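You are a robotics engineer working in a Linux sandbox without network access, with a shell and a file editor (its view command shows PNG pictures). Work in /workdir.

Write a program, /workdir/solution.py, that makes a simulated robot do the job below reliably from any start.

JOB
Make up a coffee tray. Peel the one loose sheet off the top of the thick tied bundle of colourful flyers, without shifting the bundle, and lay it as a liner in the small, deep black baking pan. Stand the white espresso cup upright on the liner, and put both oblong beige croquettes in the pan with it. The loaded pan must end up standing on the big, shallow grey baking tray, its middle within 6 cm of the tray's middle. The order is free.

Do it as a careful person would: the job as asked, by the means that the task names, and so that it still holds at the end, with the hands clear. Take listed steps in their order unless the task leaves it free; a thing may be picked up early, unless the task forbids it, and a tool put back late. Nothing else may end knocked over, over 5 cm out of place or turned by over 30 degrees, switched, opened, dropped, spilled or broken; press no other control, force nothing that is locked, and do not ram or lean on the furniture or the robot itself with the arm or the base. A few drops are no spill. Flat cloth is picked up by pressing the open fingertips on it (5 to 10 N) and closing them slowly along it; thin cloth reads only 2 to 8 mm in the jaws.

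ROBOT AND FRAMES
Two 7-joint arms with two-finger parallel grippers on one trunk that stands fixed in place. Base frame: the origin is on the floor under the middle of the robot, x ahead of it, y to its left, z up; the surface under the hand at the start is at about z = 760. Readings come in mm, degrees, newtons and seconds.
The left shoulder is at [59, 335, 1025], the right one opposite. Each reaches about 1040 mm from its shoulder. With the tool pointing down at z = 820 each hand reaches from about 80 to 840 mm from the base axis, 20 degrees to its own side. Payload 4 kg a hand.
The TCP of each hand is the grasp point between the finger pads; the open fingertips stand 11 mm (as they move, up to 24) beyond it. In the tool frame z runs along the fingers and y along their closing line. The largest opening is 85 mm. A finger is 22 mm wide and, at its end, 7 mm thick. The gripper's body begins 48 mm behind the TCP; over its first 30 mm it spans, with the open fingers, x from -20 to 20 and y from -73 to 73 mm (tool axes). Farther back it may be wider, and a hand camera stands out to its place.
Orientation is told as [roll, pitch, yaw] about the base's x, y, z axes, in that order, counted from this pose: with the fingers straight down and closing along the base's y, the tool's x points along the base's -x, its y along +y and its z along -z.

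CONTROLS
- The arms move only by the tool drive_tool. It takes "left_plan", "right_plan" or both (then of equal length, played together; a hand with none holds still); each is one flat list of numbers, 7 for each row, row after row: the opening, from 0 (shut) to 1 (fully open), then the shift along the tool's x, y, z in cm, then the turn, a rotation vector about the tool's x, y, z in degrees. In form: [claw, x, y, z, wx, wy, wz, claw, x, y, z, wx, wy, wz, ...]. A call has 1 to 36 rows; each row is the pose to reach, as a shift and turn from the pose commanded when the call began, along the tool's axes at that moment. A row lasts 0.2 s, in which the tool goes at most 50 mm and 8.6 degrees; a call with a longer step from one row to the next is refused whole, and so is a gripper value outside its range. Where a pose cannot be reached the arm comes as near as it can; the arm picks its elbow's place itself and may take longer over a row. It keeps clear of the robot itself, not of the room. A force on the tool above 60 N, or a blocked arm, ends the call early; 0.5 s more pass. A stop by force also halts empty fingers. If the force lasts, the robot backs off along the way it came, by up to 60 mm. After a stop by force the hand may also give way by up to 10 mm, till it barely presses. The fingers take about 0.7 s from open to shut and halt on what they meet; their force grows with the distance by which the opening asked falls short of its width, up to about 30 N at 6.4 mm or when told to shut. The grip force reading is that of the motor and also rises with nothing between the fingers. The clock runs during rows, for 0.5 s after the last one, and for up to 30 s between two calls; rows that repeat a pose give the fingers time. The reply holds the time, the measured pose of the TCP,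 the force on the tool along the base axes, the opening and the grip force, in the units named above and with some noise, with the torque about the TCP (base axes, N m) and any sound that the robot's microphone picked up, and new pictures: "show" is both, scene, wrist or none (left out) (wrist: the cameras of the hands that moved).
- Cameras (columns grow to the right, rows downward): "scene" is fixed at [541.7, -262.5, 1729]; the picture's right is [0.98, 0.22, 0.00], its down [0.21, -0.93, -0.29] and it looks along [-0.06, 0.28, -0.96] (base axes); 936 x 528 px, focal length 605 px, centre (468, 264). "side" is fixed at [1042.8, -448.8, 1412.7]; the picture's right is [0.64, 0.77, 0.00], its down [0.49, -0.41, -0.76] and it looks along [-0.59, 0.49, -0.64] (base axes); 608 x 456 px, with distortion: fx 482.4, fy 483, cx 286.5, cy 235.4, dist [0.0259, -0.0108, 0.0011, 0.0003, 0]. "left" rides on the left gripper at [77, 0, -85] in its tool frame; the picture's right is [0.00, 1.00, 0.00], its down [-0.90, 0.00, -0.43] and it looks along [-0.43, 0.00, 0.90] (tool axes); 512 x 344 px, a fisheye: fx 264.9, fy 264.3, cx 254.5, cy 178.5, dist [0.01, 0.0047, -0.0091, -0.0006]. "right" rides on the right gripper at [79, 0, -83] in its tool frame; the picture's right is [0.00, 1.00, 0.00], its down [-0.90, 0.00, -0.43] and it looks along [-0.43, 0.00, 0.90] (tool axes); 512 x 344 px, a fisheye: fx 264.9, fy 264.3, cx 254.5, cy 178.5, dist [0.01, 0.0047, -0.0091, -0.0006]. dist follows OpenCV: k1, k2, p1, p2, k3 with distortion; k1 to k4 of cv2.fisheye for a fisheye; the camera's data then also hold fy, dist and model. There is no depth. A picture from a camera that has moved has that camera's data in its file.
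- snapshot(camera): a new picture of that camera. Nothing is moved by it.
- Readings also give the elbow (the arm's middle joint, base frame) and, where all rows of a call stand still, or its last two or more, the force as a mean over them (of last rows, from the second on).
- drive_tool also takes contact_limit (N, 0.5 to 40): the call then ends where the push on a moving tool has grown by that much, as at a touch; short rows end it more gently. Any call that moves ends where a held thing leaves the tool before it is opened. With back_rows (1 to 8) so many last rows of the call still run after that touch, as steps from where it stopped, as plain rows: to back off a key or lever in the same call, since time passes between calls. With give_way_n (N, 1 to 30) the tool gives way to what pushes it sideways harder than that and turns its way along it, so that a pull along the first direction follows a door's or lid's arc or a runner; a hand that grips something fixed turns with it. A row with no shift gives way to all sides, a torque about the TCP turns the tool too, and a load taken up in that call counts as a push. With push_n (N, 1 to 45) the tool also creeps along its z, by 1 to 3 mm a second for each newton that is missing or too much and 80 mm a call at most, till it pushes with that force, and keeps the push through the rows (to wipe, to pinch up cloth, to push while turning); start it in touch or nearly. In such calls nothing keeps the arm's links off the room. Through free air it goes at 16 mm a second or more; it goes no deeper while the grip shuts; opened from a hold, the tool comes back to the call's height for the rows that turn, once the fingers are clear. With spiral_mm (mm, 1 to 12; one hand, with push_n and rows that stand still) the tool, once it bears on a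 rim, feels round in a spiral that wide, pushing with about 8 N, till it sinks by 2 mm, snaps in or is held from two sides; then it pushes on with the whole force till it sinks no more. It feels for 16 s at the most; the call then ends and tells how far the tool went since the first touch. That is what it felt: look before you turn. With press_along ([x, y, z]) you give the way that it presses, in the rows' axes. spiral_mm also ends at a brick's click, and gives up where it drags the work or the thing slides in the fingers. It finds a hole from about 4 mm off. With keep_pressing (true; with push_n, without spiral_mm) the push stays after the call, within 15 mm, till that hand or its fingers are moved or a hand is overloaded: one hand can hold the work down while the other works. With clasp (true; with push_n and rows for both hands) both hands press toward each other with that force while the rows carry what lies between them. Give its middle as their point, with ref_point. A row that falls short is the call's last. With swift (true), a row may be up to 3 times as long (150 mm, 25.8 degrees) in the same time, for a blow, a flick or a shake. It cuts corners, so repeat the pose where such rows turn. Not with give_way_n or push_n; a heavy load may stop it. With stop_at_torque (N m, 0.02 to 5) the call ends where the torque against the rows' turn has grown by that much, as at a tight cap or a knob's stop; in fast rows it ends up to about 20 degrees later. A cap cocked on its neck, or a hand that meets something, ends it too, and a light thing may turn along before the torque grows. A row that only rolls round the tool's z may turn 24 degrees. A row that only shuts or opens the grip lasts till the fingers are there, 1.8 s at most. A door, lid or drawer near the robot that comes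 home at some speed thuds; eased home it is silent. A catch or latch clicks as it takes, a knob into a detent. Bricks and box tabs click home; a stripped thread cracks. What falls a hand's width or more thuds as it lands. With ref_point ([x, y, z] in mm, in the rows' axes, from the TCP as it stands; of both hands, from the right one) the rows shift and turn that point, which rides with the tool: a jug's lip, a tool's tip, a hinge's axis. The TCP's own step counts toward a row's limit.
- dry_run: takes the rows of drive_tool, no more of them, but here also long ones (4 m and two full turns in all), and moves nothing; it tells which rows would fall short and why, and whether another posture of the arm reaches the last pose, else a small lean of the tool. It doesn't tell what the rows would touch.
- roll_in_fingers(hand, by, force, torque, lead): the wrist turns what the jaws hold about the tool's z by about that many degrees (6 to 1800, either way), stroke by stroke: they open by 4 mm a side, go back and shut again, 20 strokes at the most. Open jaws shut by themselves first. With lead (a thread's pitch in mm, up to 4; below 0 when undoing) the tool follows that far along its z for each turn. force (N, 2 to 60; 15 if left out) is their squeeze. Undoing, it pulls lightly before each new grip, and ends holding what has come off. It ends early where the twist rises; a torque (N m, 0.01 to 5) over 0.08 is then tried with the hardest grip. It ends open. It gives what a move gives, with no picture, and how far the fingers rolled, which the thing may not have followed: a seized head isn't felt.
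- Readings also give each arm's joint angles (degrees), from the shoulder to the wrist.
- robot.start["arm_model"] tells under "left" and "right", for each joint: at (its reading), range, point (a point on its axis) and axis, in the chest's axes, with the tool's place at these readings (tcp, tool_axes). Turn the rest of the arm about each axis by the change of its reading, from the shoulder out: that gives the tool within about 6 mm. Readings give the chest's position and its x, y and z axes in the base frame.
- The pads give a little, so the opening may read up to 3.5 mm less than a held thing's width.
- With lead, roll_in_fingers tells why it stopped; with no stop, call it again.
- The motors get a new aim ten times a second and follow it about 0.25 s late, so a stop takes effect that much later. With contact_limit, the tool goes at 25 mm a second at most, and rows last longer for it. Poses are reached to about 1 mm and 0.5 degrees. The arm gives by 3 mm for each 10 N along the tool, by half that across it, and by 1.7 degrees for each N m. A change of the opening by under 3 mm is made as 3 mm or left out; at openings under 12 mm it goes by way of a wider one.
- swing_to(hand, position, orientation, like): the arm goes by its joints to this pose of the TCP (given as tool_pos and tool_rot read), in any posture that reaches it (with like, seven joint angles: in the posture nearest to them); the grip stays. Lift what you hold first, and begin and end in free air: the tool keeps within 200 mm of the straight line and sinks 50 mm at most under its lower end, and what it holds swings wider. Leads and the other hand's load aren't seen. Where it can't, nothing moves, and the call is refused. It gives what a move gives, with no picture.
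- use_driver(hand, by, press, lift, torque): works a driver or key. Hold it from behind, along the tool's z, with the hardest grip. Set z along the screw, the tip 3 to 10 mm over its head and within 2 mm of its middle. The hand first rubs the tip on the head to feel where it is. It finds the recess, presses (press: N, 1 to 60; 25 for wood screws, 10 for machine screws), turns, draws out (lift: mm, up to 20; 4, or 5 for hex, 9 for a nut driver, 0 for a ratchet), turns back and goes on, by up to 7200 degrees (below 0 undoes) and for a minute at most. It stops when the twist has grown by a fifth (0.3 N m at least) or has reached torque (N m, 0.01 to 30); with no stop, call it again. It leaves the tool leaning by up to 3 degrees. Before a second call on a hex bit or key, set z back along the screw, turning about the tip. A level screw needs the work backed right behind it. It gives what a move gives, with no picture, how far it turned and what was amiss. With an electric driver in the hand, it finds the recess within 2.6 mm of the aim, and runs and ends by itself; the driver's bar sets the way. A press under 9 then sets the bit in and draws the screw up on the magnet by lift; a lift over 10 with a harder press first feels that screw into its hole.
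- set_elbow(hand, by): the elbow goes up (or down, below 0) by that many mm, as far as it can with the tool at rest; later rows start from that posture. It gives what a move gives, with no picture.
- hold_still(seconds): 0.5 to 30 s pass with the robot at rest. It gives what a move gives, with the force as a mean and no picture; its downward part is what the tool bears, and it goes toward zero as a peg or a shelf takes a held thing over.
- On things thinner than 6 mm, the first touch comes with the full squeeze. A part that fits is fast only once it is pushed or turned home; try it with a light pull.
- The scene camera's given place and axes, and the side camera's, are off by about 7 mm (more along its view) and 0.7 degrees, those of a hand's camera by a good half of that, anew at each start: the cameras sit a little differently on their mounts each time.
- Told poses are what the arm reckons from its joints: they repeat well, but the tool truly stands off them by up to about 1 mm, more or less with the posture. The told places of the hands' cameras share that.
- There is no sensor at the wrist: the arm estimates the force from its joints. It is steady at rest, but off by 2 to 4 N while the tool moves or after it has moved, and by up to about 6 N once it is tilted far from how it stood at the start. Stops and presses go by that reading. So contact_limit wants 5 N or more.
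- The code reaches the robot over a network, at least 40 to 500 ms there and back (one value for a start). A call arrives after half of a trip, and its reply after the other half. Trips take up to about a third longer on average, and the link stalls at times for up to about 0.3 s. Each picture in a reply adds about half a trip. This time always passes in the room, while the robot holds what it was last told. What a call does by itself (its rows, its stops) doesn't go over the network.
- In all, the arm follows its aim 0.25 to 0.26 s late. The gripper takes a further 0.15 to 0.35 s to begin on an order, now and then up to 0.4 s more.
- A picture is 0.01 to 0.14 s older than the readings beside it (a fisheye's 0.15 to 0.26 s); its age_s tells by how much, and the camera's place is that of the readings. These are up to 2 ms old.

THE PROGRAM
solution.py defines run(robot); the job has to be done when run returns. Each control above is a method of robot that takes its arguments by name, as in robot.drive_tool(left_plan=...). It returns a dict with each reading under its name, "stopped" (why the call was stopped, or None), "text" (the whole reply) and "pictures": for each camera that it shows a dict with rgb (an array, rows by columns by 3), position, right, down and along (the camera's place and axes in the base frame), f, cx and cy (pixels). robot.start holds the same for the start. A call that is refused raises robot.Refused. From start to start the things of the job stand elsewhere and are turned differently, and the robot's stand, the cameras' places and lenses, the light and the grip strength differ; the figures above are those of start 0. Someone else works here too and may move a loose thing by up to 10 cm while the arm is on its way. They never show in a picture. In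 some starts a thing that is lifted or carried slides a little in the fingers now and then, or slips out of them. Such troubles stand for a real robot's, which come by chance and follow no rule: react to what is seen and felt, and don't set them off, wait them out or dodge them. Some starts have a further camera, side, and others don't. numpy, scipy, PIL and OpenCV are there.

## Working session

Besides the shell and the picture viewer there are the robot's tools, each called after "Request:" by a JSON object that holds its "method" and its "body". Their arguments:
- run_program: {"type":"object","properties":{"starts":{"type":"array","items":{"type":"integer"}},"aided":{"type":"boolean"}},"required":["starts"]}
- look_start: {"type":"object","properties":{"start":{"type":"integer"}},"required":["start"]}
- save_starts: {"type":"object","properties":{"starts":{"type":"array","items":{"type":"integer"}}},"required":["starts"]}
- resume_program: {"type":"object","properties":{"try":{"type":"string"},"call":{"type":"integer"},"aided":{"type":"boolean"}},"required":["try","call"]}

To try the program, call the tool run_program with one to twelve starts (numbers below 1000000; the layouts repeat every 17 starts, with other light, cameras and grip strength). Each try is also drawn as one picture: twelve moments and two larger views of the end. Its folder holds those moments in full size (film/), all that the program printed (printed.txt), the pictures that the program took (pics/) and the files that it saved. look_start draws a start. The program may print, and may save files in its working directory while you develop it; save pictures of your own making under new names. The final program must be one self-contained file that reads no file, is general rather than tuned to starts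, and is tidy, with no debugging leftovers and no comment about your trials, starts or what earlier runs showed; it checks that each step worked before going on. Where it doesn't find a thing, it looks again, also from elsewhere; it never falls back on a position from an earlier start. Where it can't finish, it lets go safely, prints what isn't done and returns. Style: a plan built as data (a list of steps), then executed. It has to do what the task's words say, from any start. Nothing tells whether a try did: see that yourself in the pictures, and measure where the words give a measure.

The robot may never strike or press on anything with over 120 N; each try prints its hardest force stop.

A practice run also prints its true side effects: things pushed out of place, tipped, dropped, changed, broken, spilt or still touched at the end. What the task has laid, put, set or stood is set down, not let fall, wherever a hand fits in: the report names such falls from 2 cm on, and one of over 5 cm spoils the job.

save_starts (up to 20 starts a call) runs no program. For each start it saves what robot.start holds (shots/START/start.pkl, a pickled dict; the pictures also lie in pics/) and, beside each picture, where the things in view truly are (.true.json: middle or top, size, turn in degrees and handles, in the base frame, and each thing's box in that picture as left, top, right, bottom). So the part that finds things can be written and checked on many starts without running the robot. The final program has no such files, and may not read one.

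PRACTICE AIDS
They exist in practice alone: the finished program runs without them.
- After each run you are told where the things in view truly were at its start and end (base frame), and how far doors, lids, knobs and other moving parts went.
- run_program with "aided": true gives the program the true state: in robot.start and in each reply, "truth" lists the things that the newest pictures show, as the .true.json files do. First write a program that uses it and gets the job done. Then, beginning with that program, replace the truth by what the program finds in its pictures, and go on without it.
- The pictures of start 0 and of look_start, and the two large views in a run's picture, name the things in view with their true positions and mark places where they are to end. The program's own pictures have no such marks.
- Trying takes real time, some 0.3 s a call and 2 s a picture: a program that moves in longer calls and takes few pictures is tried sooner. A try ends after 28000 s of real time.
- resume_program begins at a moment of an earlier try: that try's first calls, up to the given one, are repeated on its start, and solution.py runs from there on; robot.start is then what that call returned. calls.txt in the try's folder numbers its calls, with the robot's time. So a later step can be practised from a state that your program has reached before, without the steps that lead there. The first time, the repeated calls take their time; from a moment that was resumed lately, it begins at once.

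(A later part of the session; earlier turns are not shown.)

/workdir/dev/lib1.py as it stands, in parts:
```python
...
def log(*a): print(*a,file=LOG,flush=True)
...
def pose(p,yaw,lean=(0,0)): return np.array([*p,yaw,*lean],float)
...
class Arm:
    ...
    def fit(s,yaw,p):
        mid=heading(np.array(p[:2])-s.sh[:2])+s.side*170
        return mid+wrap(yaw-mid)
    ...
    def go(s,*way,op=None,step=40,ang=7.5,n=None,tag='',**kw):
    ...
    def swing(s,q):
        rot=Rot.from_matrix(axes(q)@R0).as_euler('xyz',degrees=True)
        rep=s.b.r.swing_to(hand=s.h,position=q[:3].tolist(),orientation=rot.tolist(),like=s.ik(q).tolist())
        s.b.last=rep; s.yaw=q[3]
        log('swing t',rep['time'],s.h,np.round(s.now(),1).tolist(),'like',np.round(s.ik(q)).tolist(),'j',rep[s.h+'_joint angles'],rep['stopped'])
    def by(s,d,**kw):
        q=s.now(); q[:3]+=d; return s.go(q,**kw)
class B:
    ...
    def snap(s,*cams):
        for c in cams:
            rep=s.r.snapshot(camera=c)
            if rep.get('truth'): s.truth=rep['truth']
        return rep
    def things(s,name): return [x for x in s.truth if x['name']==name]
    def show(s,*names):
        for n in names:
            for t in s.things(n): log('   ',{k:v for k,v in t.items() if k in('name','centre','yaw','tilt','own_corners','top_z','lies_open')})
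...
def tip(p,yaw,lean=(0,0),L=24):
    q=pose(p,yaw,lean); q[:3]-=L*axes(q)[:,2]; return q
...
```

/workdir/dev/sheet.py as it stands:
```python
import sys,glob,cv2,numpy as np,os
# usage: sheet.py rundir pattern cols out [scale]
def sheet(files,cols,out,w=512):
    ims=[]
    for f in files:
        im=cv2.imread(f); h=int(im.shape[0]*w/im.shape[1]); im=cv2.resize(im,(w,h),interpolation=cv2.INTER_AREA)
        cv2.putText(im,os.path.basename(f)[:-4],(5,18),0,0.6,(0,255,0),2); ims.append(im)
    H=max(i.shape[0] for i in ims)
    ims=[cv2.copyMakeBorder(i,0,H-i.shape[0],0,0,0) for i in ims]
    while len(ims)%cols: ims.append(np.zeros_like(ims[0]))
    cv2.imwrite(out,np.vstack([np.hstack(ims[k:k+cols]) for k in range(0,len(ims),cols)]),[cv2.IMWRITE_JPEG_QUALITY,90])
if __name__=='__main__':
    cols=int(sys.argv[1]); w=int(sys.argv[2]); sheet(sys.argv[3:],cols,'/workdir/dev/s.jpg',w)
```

```bash
cd /workdir/runs; d=$(ls -d * | tail -1); echo $d; sed 's/\.0\b//g; s/ T \[[^]]*\]//' $d/log.txt | cut -c1-220;  python3 /workdir/dev/sheet.py 4 450 $(ls $d/pics/*.png | grep -v /000_)
```

```text
006_start13
swing t 6.1 right [399.9, -400.3, 1050.1, -150, 0, 0] like [-11, 6, 0, 100, -0, 74, 41] j [-15.4, 6.1, -3.9, 99.3, 0.5, 74.6, 41.4] None
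swing t 14.7 left [410.1, 337.6, 979.7, 180.2, 0.2, 0.1] like [-0, 10, 0, 108, 0, 61, 0] j [-0.1, 9.9, 1.6, 108.6, -0.3, 61.3, 1.5] None
 t 15.8 left [409.1, 338.1, 900.4, 179.7, -0.2, 0.1] err 1 F [1.3, -1.7, -0.5] w 30.4 0 j [0, 17, 2, 117, 0, 47, 2] ext 396  
down t 17.6 left [410.5, 337.7, 797.1, 180.2, -0.1, -0.3] err 1.1 F [1.8, -0.1, 1] w 30.4 0.1 j [-1, 30, 1, 124, -2, 26, 3] ext 360  
grip t 19.2 left [410.1, 337.6, 797.3, 180.2, -0.1, -0.3] err 0.5 F [1.8, -0.1, 1.8] w 2.8 17.4 j [-1, 30, 1, 124, -2, 26, 3] ext 361  
lift t 20.8 left [410.6, 338.1, 868.3, 180.2, -0.1, 0.2] err 1.2 F [0.4, -0.8, -2.9] w 3.2 17.9 j [0, 21, 2, 119, 0, 40, 2] ext 383  
 t 25.6 left [550.4, 48.3, 814.2, 269.7, -0, -0.8] err 2.4 F [1.2, -0.3, -1.9] w 3.2 18.5 j [41, 48, 21, 80, -20, 56, -104] ext 577  
set t 27.5 left [551, 47.4, 802.1, 270.1, 0.5, 0.1] err 12.2 F [-0.4, 0.1, -3.4] w 2.8 18.1 j [42, 50, 22, 80, -20, 54, -105] ext 574 stopped in row 7 (left hand): the force on the tool changed by as much as was asked; t
 t 28.8 left [550.6, 48.4, 802.2, 270.1, 0.1, 0.3] err 1.1 F [-0.1, -0.1, -1.1] w 24.8 0.1 j [42, 50, 22, 79, -20, 55, -105] ext 574  
 t 30.3 left [550.5, 49.1, 952.6, 270.1, 0.2, 0.3] err 0.8 F [1.4, -1.6, 0] w 24.8 0 j [42, 40, 25, 69, -16, 75, -109] ext 616  
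swing t 38.6 left [449.8, 399.9, 999.8, 150.3, -0, -0.1] like [-9, 15, 0, 98, 0, 67, 39] j [-9.9, 14.7, 0.6, 98.2, -0.3, 67.2, 40.4] None
 t 40.4 right [405.3, -271.1, 919.8, -173.8, -0.2, 0.1] err 0.7 F [0.1, 1.5, 2.4] w 0 17.6 j [3, 16, -8, 114, 3, 50, -6] ext 407  
 t 41.4 right [404.8, -272.1, 847.5, -174.3, 0.3, 0] err 0.9 F [-0.6, 1.7, 2.5] w 0 17.1 j [4, 23, -7, 121, 5, 36, -8] ext 376  
touch t 42.9 right [406, -272.2, 840.6, -174.3, 0.4, 0] err 13.2 F [-1.2, 1.5, 2.2] w 0 17.6 j [4, 24, -7, 121, 5, 34, -9] ext 367 stopped in row 4 (right hand): the force on the tool changed by as much as was asked; the
 t 43.9 right [406.1, -272.2, 840.5, -174.3, 0.4, 0] err 0.1 F [-2, 0.7, 4.6] w 0 17.3 j [4, 24, -7, 121, 5, 34, -9] ext 372  
slide t 46.3 right [409.4, -305.8, 840.5, -174.3, 0.4, 0.1] err 0.3 F [1.1, 4.3, 6] w 0 17.9 j [-2, 24, -7, 122, 5, 34, -3] ext 371  
 t 47.5 right [409.7, -306.5, 919.2, -174.3, 0.5, 0] err 1.5 F [-0.3, 1.5, 0.7] w 0 17.9 j [-3, 15, -8, 115, 3, 49, -1] ext 405  
    {'name': 'coupon flyer', 'centre': [404, -253, 816], 'top_z': 817, 'own_corners': [[359, -358, 814], [468, -348, 815], [449, -149, 816], [339, -159, 816]], 'lies_open': 1}
    {'name': 'tied bundle of flyers', 'centre': [420, -220, 788], 'yaw': 0, 'tilt': 0}
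 t 50.2 right [418.9, -403.7, 892.3, -173.9, -6.6, 61.5] err 1.1 F [0.1, 2.5, 0.9] w 35.6 0 j [-54, 54, -21, 91, -26, 84, 55] ext 516  
 t 51.8 right [417.5, -393.8, 820.4, -173.9, -6.8, 61.6] err 0.9 F [0.1, 2.9, 1.1] w 35.6 0 j [-53, 61, -20, 92, -25, 77, 58] ext 512  
 t 53.4 right [414, -353.6, 821.3, -173.9, -6.8, 61.5] err 0.7 F [-0.7, 1.9, 1] w 35.6 0.1 j [-51, 60, -21, 98, -27, 71, 59] ext 484  
close t 55.6 right [413.4, -354.1, 828.5, -174.1, -6.2, 62] err 1.3 F [-0.2, 2.7, 1.5] w 2.4 17.6 j [-52, 59, -21, 98, -28, 72, 59] ext 484  
 t 56.6 right [413.4, -354.1, 828.3, -174.1, -6.2, 62] err 0.2 F [-0.3, 2.7, 1.4] w 2.4 17.9 j [-52, 59, -21, 98, -27, 72, 59] ext 483  
    {'name': 'coupon flyer', 'centre': [405, -254, 817], 'top_z': 826, 'own_corners': [[359, -358, 824], [468, -348, 822], [451, -150, 816], [341, -159, 816]], 'lies_open': 1}
peel t 60.2 right [406.5, -290.1, 1006.1, -173.8, -4.6, 45] err 1 F [0.5, 1.5, -0.1] w 1.6 16.4 j [-44, 25, -25, 104, -31, 77, 39] ext 455  
    {'name': 'coupon flyer', 'centre': [406, -245, 917], 'top_z': 1007, 'own_corners': [[352, -293, 1003], [461, -280, 1007], [463, -213, 824], [356, -233, 816]], 'lies_open': 0.37}
 t 64.8 right [684.9, 47.6, 996.5, -270.1, 45, -0.6] err 4 F [1.1, 3.1, 0.9] w 1.6 16.4 j [68, 46, 49, 76, -10, 32, -125] ext 590  
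    {'name': 'coupon flyer', 'centre': [721, 47, 906], 'top_z': 999, 'own_corners': [[688, 103, 995], [689, -7, 999], [729, -9, 807], [736, 101, 807]], 'lies_open': 0.28}
 t 66.8 right [680.7, 48.7, 954.4, -270, 44.9, 0.2] err 1.4 F [1.7, 2.5, 2.7] w 1.6 16.1 j [68, 49, 48, 80, -11, 26, -125] ext 577  
    {'name': 'coupon flyer', 'centre': [723, 49, 865], 'top_z': 955, 'own_corners': [[684, 104, 952], [686, -6, 955], [733, -6, 768], [737, 104, 768]], 'lies_open': 0.31}
 t 69.4 right [623.1, 48.8, 889.1, -269.8, 42.2, -0.2] err 0.8 F [2.2, 3.4, 0.9] w 1.6 16 j [74, 51, 48, 90, -13, 19, -128] ext 533  
    {'name': 'coupon flyer', 'centre': [697, 48, 832], 'top_z': 887, 'own_corners': [[626, 105, 886], [623, -5, 886], [717, -7, 768], [722, 103, 768]], 'lies_open': 0.67}
 t 72.2 right [562.8, 50, 821.4, -270.3, 35, 0.1] err 1.1 F [1.1, 2.8, 1.6] w 1.6 16.3 j [74, 52, 42, 96, -16, 17, -128] ext 507  
    {'name': 'coupon flyer', 'centre': [647, 48, 778], 'top_z': 819, 'own_corners': [[564, 105, 818], [561, -4, 817], [741, -11, 768], [746, 99, 768]], 'lies_open': 0.98}
 t 73.8 right [563.4, 50, 822.8, -270.3, 35.1, 0.1] err 1.5 F [2.8, 3.3, 3.6] w 15.2 0 j [74, 52, 42, 96, -16, 17, -128] ext 507  
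    {'name': 'coupon flyer', 'centre': [647, 48, 779], 'top_z': 817, 'own_corners': [[560, 105, 814], [557, -4, 815], [744, -8, 768], [746, 102, 768]], 'lies_open': 1}
 t 76.1 right [523.2, 49.2, 881.9, -270.1, 34.6, 0] err 0.3 F [1.6, 3, 0.5] w 15.6 0.3 j [82, 44, 47, 99, -12, 24, -131] ext 492  
 t 77.1 right [523.1, 48.6, 941.2, -270.1, 34.6, 0] err 0.9 F [0.4, 3.1, 1] w 15.6 0 j [84, 39, 51, 96, -9, 32, -130] ext 510  
    {'name': 'coupon flyer', 'centre': [644, 47, 773], 'top_z': 796, 'own_corners': [[549, 102, 795], [550, -8, 796], [743, -7, 768], [743, 103, 768]], 'lies_open': 1}
    {'name': 'baking pan', 'centre': [646, 49, 784], 'yaw': 90, 'tilt': 0}
```

View /workdir/dev/s.jpg

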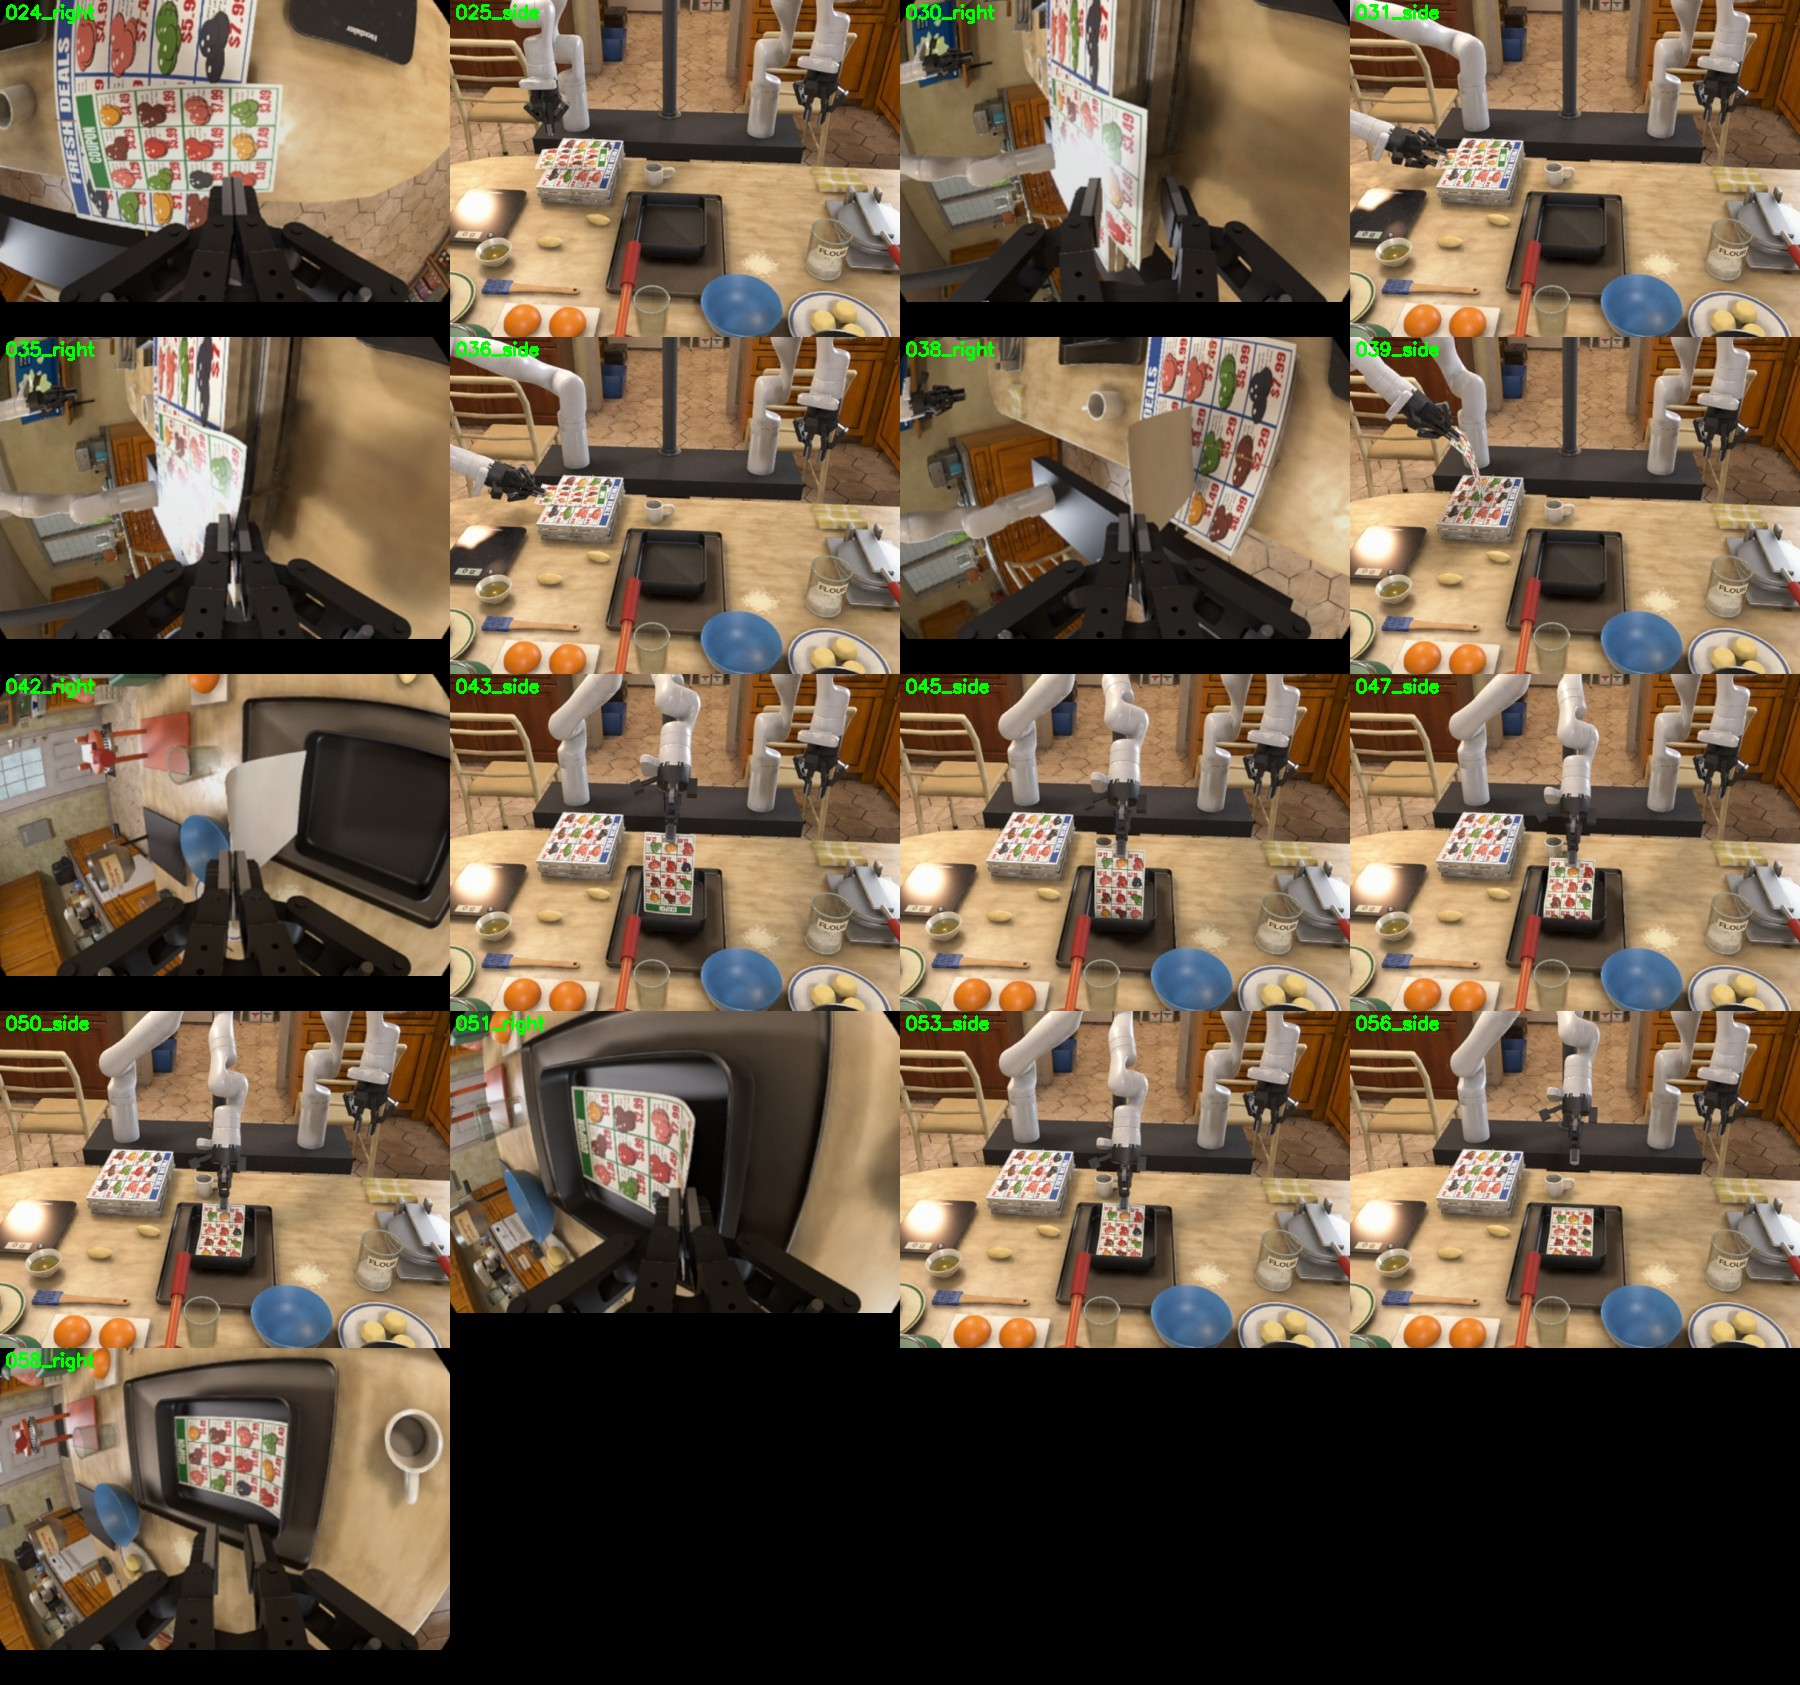

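```bash
cd /workdir; cat dev/lib1.py > solution.py; cat >> solution.py <<'E'
def run(robot):
    b=B(robot); L,R=b.L,b.R; R.yaw=-270; L.yaw=150; R.open=16; L.open=25
    R.swing(pose([600,-200,1000],-150)); R.go(op=85,n=1); b.snap('right')
    pc=np.array([646,49.])
    for cq,ops,dest in zip(b.things('croquette'),([32,29,26,23],[30,0]),([40,32],[40,-32])):
        p=np.array(cq['centre'][:2]); yaw=R.fit(cq['yaw'],p)
        if yaw>-60: yaw-=180
        if yaw<-240: yaw+=180
        R.go(pose([*p,900],yaw),op=40); b.snap('right')
        R.go(tip([*p,764],yaw),step=20,tag='down')
        for o in ops: R.go(op=o,n=1,tag='grip%d'%o); R.go(n=3)
        b.snap('right'); R.by([0,0,80],step=15,tag='lift'); b.snap('right'); b.show('croquette')
        R.go(tip([*(pc+dest),850],-180),step=25); R.go(tip([*(pc+dest),772],-180),step=10,tag='set'); R.go(op=36,n=2); R.by([0,0,120]); b.snap('right'); b.show('croquette')
    R.swing(pose([400,-400,1050],-150))
    L.go(pose([430,50,950],150),op=85); b.snap('left')
    cup=b.things('espresso cup')[0]; a=cup['yaw']; p=np.array(cup['centre'][:2]); log(cup)
    yaw=L.fit(a,p)
    L.go(pose([*p,900],yaw),op=75); b.snap('left'); L.go(tip([*p,775],yaw),step=20,tag='down'); L.go(op=0,n=4,tag='cup'); L.go(n=2)
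    L.by([0,0,70],step=15,tag='lift'); L.go(n=3); b.snap('left'); b.show('espresso cup')
    L.go(tip([*(pc+[-25,0]),845],yaw),step=25); L.by([0,0,-50],step=15); L.by([0,0,-25],step=3,contact_limit=5,tag='set'); L.go(op=68,n=3); L.by([0,0,150]); b.snap('left','side'); b.show('espresso cup','croquette','coupon flyer')
E
```

```text
(no output)
```

Request:
{"method": "resume_program", "body": {"try": "006_start13", "call": 47, "aided": true}}

```text
start 13: the program ran to its end; ended at 165 s after 55 calls; force stops 0; side effects: espresso cup was dropped, not set down; espresso cup was let fall 5 cm into its place; picture: runs/007_start13/film.png
truly, at the start (base frame, mm): coupon flyer middle [400.0, -220.0, 816.0], its own corners [[356.0, -325.0, 816.0], [465.0, -314.0, 816.0], [444.0, -115.0, 816.0], [335.0, -126.0, 816.0]], 100% lying open; baking pan middle [410.0, 240.0, 780.0], turned 0.0 degrees; espresso cup middle [426.0, 4.0, 785.0], turned 103.0 degrees; croquette middle [627.0, -140.0, 771.0], turned -101.0 degrees; croquette middle [721.0, -241.0, 773.0], turned -94.0 degrees; baking tray middle [687.0, 49.0, 770.0], turned 0.0 degrees; tied bundle of flyers middle [420.0, -220.0, 788.0], turned 0.0 degrees; flour canister middle [750.0, 400.0, 815.0], turned 90.0 degrees; tortilla press lever middle [646.0, 540.0, 806.0], turned to -0.0 degrees (shut 0.0, open 105.0); tortilla press middle [628.0, 540.0, 795.0], turned 90.0 degrees; table rag middle [383.0, 523.0, 764.0], its own corners [[320.0, 586.0, 761.0], [319.0, 579.0, 762.0], [323.0, 580.0, 764.0], [331.0, 584.0, 765.0]], 29% lying open; kitchen scale tare button middle [716.0, -385.0, 779.0], slid to -0.0 (shut 0.0, open 2.0); kitchen scale middle [630.0, -440.0, 769.0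], turned 90.0 degrees; oil dish middle [780.0, -350.0, 778.0], turned -90.0 degrees; pastry brush middle [865.0, -240.0, 766.0], turned -90.0 degrees; masa ball middle [902.0, 406.0, 788.0], turned -90.0 degrees
truly, at the end (base frame, mm): coupon flyer middle [644.0, 53.0, 772.0], its own corners [[549.0, 107.0, 793.0], [550.0, -3.0, 794.0], [743.0, -2.0, 768.0], [743.0, 108.0, 768.0]], 100% lying open; baking pan middle [646.0, 49.0, 784.0], turned 90.0 degrees; espresso cup middle [426.0, 2.0, 785.0], turned 93.0 degrees; croquette middle [697.0, 62.0, 779.0], turned 177.0 degrees; croquette middle [688.0, 24.0, 780.0], turned -174.0 degrees; baking tray middle [687.0, 49.0, 770.0], turned 0.0 degrees; tied bundle of flyers middle [420.0, -220.0, 788.0], turned 0.0 degrees; drinking glass middle [950.0, 30.0, 805.0], turned -90.0 degrees; kitchen scale middle [630.0, -440.0, 769.0], turned 90.0 degrees; sifting bowl middle [922.0, 200.0, 790.0], turned -90.0 degrees; flour canister middle [750.0, 400.0, 815.0], turned 90.0 degrees; kitchen scale tare button middle [716.0, -385.0, 779.0], slid to -0.0 (shut 0.0, open 2.0); orange half middle [960.0, -135.0, 789.0], turned -90.0 degrees; pastry brush middle [865.0, -240.0, 766.0], turned -90.0 degrees; cutting board middle [960.0, -180.0, 766.0], turned -90.0 degrees
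truly, parts that move: tortilla press lever turns from 0 (shut) to 105 (open) degrees: -0 at the start, -0 to -0 on the way, -0 at the end; kitchen scale tare button slides from 0 (shut) to 2 (open) mm: -0 at the start, -0 to -0 on the way, -0 at the end
```

```bash
cd /workdir/runs; d=$(ls -d * | tail -1); echo $d; sed 's/\.0\b//g; s/ T \[[^]]*\]//; s/ j \[[^]]*\]//' $d/log.txt | cut -c1-220;  python3 /workdir/dev/sheet.py 4 450 $(ls $d/pics/*.png | grep -v /000_ | tail -14)
```

```text
007_start13
swing t 86 right [599.7, -200.4, 1000.2, -150.2, 0.1, -0] like [14, 36, 0, 64, 0, 80, 16] None
 t 87.6 right [599.7, -200.3, 1000.1, -150.2, 0.1, -0] err 0.1 F [0.7, 1.4, 1.7] w 85.2 0 ext 625  
 t 89.8 right [627.3, -139.3, 899.9, -100.7, -0.1, -0.1] err 0.8 F [-1.1, 2.1, 1.8] w 40.4 0.2 ext 628  
down t 91.8 right [627, -140.2, 788.3, -100.9, -0, -0.1] err 0.4 F [-0.1, 1.9, 2.5] w 40 0 ext 605  
grip32 t 93 right [626.6, -140, 787.8, -100.9, -0.1, -0.1] err 0.7 F [0.6, 1.9, 2.7] w 32 0.1 ext 605  
 t 94.2 right [626.6, -139.9, 787.8, -100.9, -0.1, -0.1] err 0.1 F [0.5, 1.9, 2.7] w 32 0 ext 605  
grip29 t 95.5 right [626.6, -139.9, 787.8, -100.9, -0.1, -0.1] err 0 F [0.4, 1.8, 2.5] w 29.2 0.1 ext 605  
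 t 96.7 right [626.5, -139.9, 787.8, -100.9, -0.1, -0.1] err 0.1 F [0.4, 1.8, 2.7] w 29.2 0.1 ext 605  
grip26 t 98 right [626.6, -139.9, 787.8, -100.9, -0.1, -0.1] err 0.1 F [0.5, 1.7, 2.7] w 26 0 ext 605  
 t 99.3 right [626.5, -139.9, 787.8, -100.9, -0.1, -0.1] err 0.1 F [0.4, 1.7, 2.8] w 26 0.2 ext 605  
grip23 t 100.6 right [626.6, -140, 787.9, -100.9, -0.1, -0.1] err 0.2 F [0.6, 1.9, 2.7] w 23.2 18.7 ext 605  
 t 101.3 right [626.6, -140, 787.9, -100.9, -0.1, -0.1] err 0 F [0.5, 2, 2.5] w 32 0 ext 605 stopped in row 2 (right hand): the held thing left the tool; the commanded pose is now the 
lift t 103.2 right [626.2, -139.8, 867.6, -100.9, -0, -0.1] err 0.5 F [0.3, 1.3, 2.4] w 24.4 1.8 ext 620  
    {'name': 'croquette', 'centre': [626, -140, 851], 'yaw': -102, 'tilt': 23}
    {'name': 'croquette', 'centre': [721, -241, 773], 'yaw': -94, 'tilt': 7}
 t 106.5 right [674.9, 42.8, 873.1, -166.4, 0.3, 0.2] err 39.8 F [0.2, 0.1, 1.6] w 24 1.7 ext 769  ['right hand out of reach, approached as far as the arm can: row 10 (row 10: joint 4 at its end (1 is at the shoulder); s
set t 108.5 right [677, 54.7, 847.1, -171, 0.7, 0.2] err 58.2 F [0.2, 1.9, 2] w 24 2.1 ext 757  ['right hand out of reach, approached as far as the arm can: row 4 (row 4: joint 4 at its end (1 is at the shoulder); short 
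 t 109.9 right [676.5, 54.2, 847.2, -170.9, 0.7, 0.2] err 0.7 F [0.3, 0.8, 1.7] w 36 0 ext 739  
 t 111.8 right [675.6, 52.3, 866, -171, 0.7, 0.6] err 101.2 F [0.2, 1.7, 0.7] w 36 0 ext 768  ['right hand out of reach, approached as far as the arm can: row 1 (row 1: joint 4 at its end (1 is at the shoulder); short by
    {'name': 'croquette', 'centre': [676, 56, 779], 'yaw': -175, 'tilt': 21}
    {'name': 'croquette', 'centre': [721, -241, 773], 'yaw': -94, 'tilt': 7}
 t 115 right [720.9, -240.1, 901.7, -94, 0.2, 0.3] err 1.9 F [0.7, 2, 2.1] w 38.8 0.1 ext 693  
down t 116.9 right [720.3, -241.7, 786.8, -94.2, -0.2, -0.3] err 1.6 F [-0.5, 1.9, 2.9] w 38.8 0.1 ext 673  
grip30 t 118.1 right [720.1, -241.9, 787.5, -94.2, -0.2, -0.3] err 0.8 F [0.5, 3.3, 1.2] w 30 0 ext 673  
 t 119.3 right [720, -241.9, 787.3, -94.2, -0.2, -0.3] err 0.2 F [0.5, 3.1, 1.2] w 30 0.1 ext 673  
grip0 t 120.6 right [720.2, -241.9, 787.5, -94.2, -0.2, -0.3] err 0.3 F [1.1, 2.7, 2.1] w 22.4 21.9 ext 673  
 t 121.8 right [720.1, -241.9, 787.5, -94.2, -0.2, -0.3] err 0.1 F [1.1, 2.7, 2.2] w 22.4 21.9 ext 673  
lift t 123.8 right [719.7, -242.4, 867.9, -94.2, -0.2, -0.3] err 0.8 F [-0.2, 1, 0] w 22.4 22.1 ext 686  
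    {'name': 'croquette', 'centre': [676, 56, 779], 'yaw': -175, 'tilt': 21}
    {'name': 'croquette', 'centre': [720, -241, 852], 'yaw': -93, 'tilt': 7}
 t 127 right [686, 16.6, 872.8, -179.9, 0.2, -0.1] err 1.3 F [0.9, 1.4, 0.5] w 22.4 21.5 ext 736  
set t 129.4 right [685.3, 18.1, 796.1, -179.7, 0.2, 0] err 1.3 F [0.3, 2.1, 2.2] w 22.4 21.2 ext 723  
 t 130.8 right [685.2, 18.1, 796.1, -180, 0.2, -0] err 0.1 F [1.1, 1.6, 2.8] w 36 0.1 ext 722  
 t 133.3 right [684.7, 16.6, 895.4, -180, 0.4, -0] err 20.8 F [-0.2, 2.3, -0.2] w 36 0 ext 745  ['right hand out of reach, approached as far as the arm can: row 3 (row 3: joint 4 at its end (1 is at the shoulder); short 
    {'name': 'croquette', 'centre': [675, 61, 779], 'yaw': -173, 'tilt': 21}
    {'name': 'croquette', 'centre': [688, 24, 780], 'yaw': -174, 'tilt': 23}
swing t 138.5 right [399.9, -400.3, 1050.4, -150.2, 0.3, 0.1] like [-11, 6, 0, 100, -0, 74, 41] None
 t 141.8 left [430.3, 50.8, 950.5, 150.1, -0.1, 0] err 1 F [0, -0.5, -1.1] w 85.2 0 ext 523  
{'name': 'espresso cup', 'centre': [426, 4, 785], 'size': [91, 53, 50], 'yaw': 103, 'tilt': 0, 'foot_top_z': [760, 810], 'handles': [[417, 41, 788]]}
 t 144 left [425.8, 4, 899.5, 102.8, 0.2, 0.1] err 0.5 F [1.2, -0.3, 0.5] w 75.2 0 ext 527  
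down t 146.7 left [425.4, 2.2, 799.3, 103, -0.4, -0.2] err 1.9 F [-0.1, -0.3, 0.2] w 75.2 0 ext 501  
cup t 149.6 left [425.4, 2.4, 799.6, 103, -0.4, -0.2] err 0.4 F [-0.6, -0.2, 0.4] w 41.6 20.6 ext 503  
 t 150.6 left [425.4, 2.4, 799.6, 103, -0.4, -0.2] err 0 F [-0.5, -0.3, 0.3] w 41.6 20.5 ext 503  
lift t 152.3 left [425.2, 3, 869.6, 103.1, -0.2, -0.5] err 0.6 F [0, -0.2, 0.5] w 31.6 0.1 ext 519 stopped in row 5 (left hand): the held thing left the tool; the commanded pose is now the  
 t 153.6 left [425.1, 3, 869.5, 103, -0.2, -0.4] err 0.1 F [0, -0.2, 0.4] w 0 17.4 ext 517  
    {'name': 'espresso cup', 'centre': [426, 2, 785], 'yaw': 93, 'tilt': 0}
 t 156.1 left [620.8, 49.9, 868.8, 103, -0.1, -0.1] err 0.9 F [0.2, -1.4, -1.7] w 0 17.1 ext 649  
 t 157.5 left [621.5, 49.2, 819.2, 103, 0.1, -0.1] err 1.1 F [-1.1, -1.2, 0.7] w 0 17.9 ext 638  
set t 159.9 left [621.4, 49.7, 793.9, 103, 0.1, -0.1] err 0.6 F [-1.2, 0, 2.5] w 0 17.1 ext 635  
 t 162.2 left [621.3, 49.8, 793.9, 103, 0.1, -0.1] err 0.1 F [-1.3, -1.1, 1.6] w 68 0 ext 635  
 t 164.3 left [621.8, 49.7, 943.6, 103, 0.1, -0.1] err 0.6 F [-1.4, 0.3, 0.3] w 68 0 ext 670  
    {'name': 'espresso cup', 'centre': [426, 2, 785], 'yaw': 93, 'tilt': 0}
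    {'name': 'croquette', 'centre': [697, 62, 779], 'yaw': 177, 'tilt': 22}
    {'name': 'croquette', 'centre': [688, 24, 780], 'yaw': -174, 'tilt': 23}
    {'name': 'coupon flyer', 'centre': [644, 53, 772], 'top_z': 795, 'own_corners': [[549, 107, 793], [550, -3, 794], [743, -2, 768], [743, 108, 768]], 'lies_open': 1}
```

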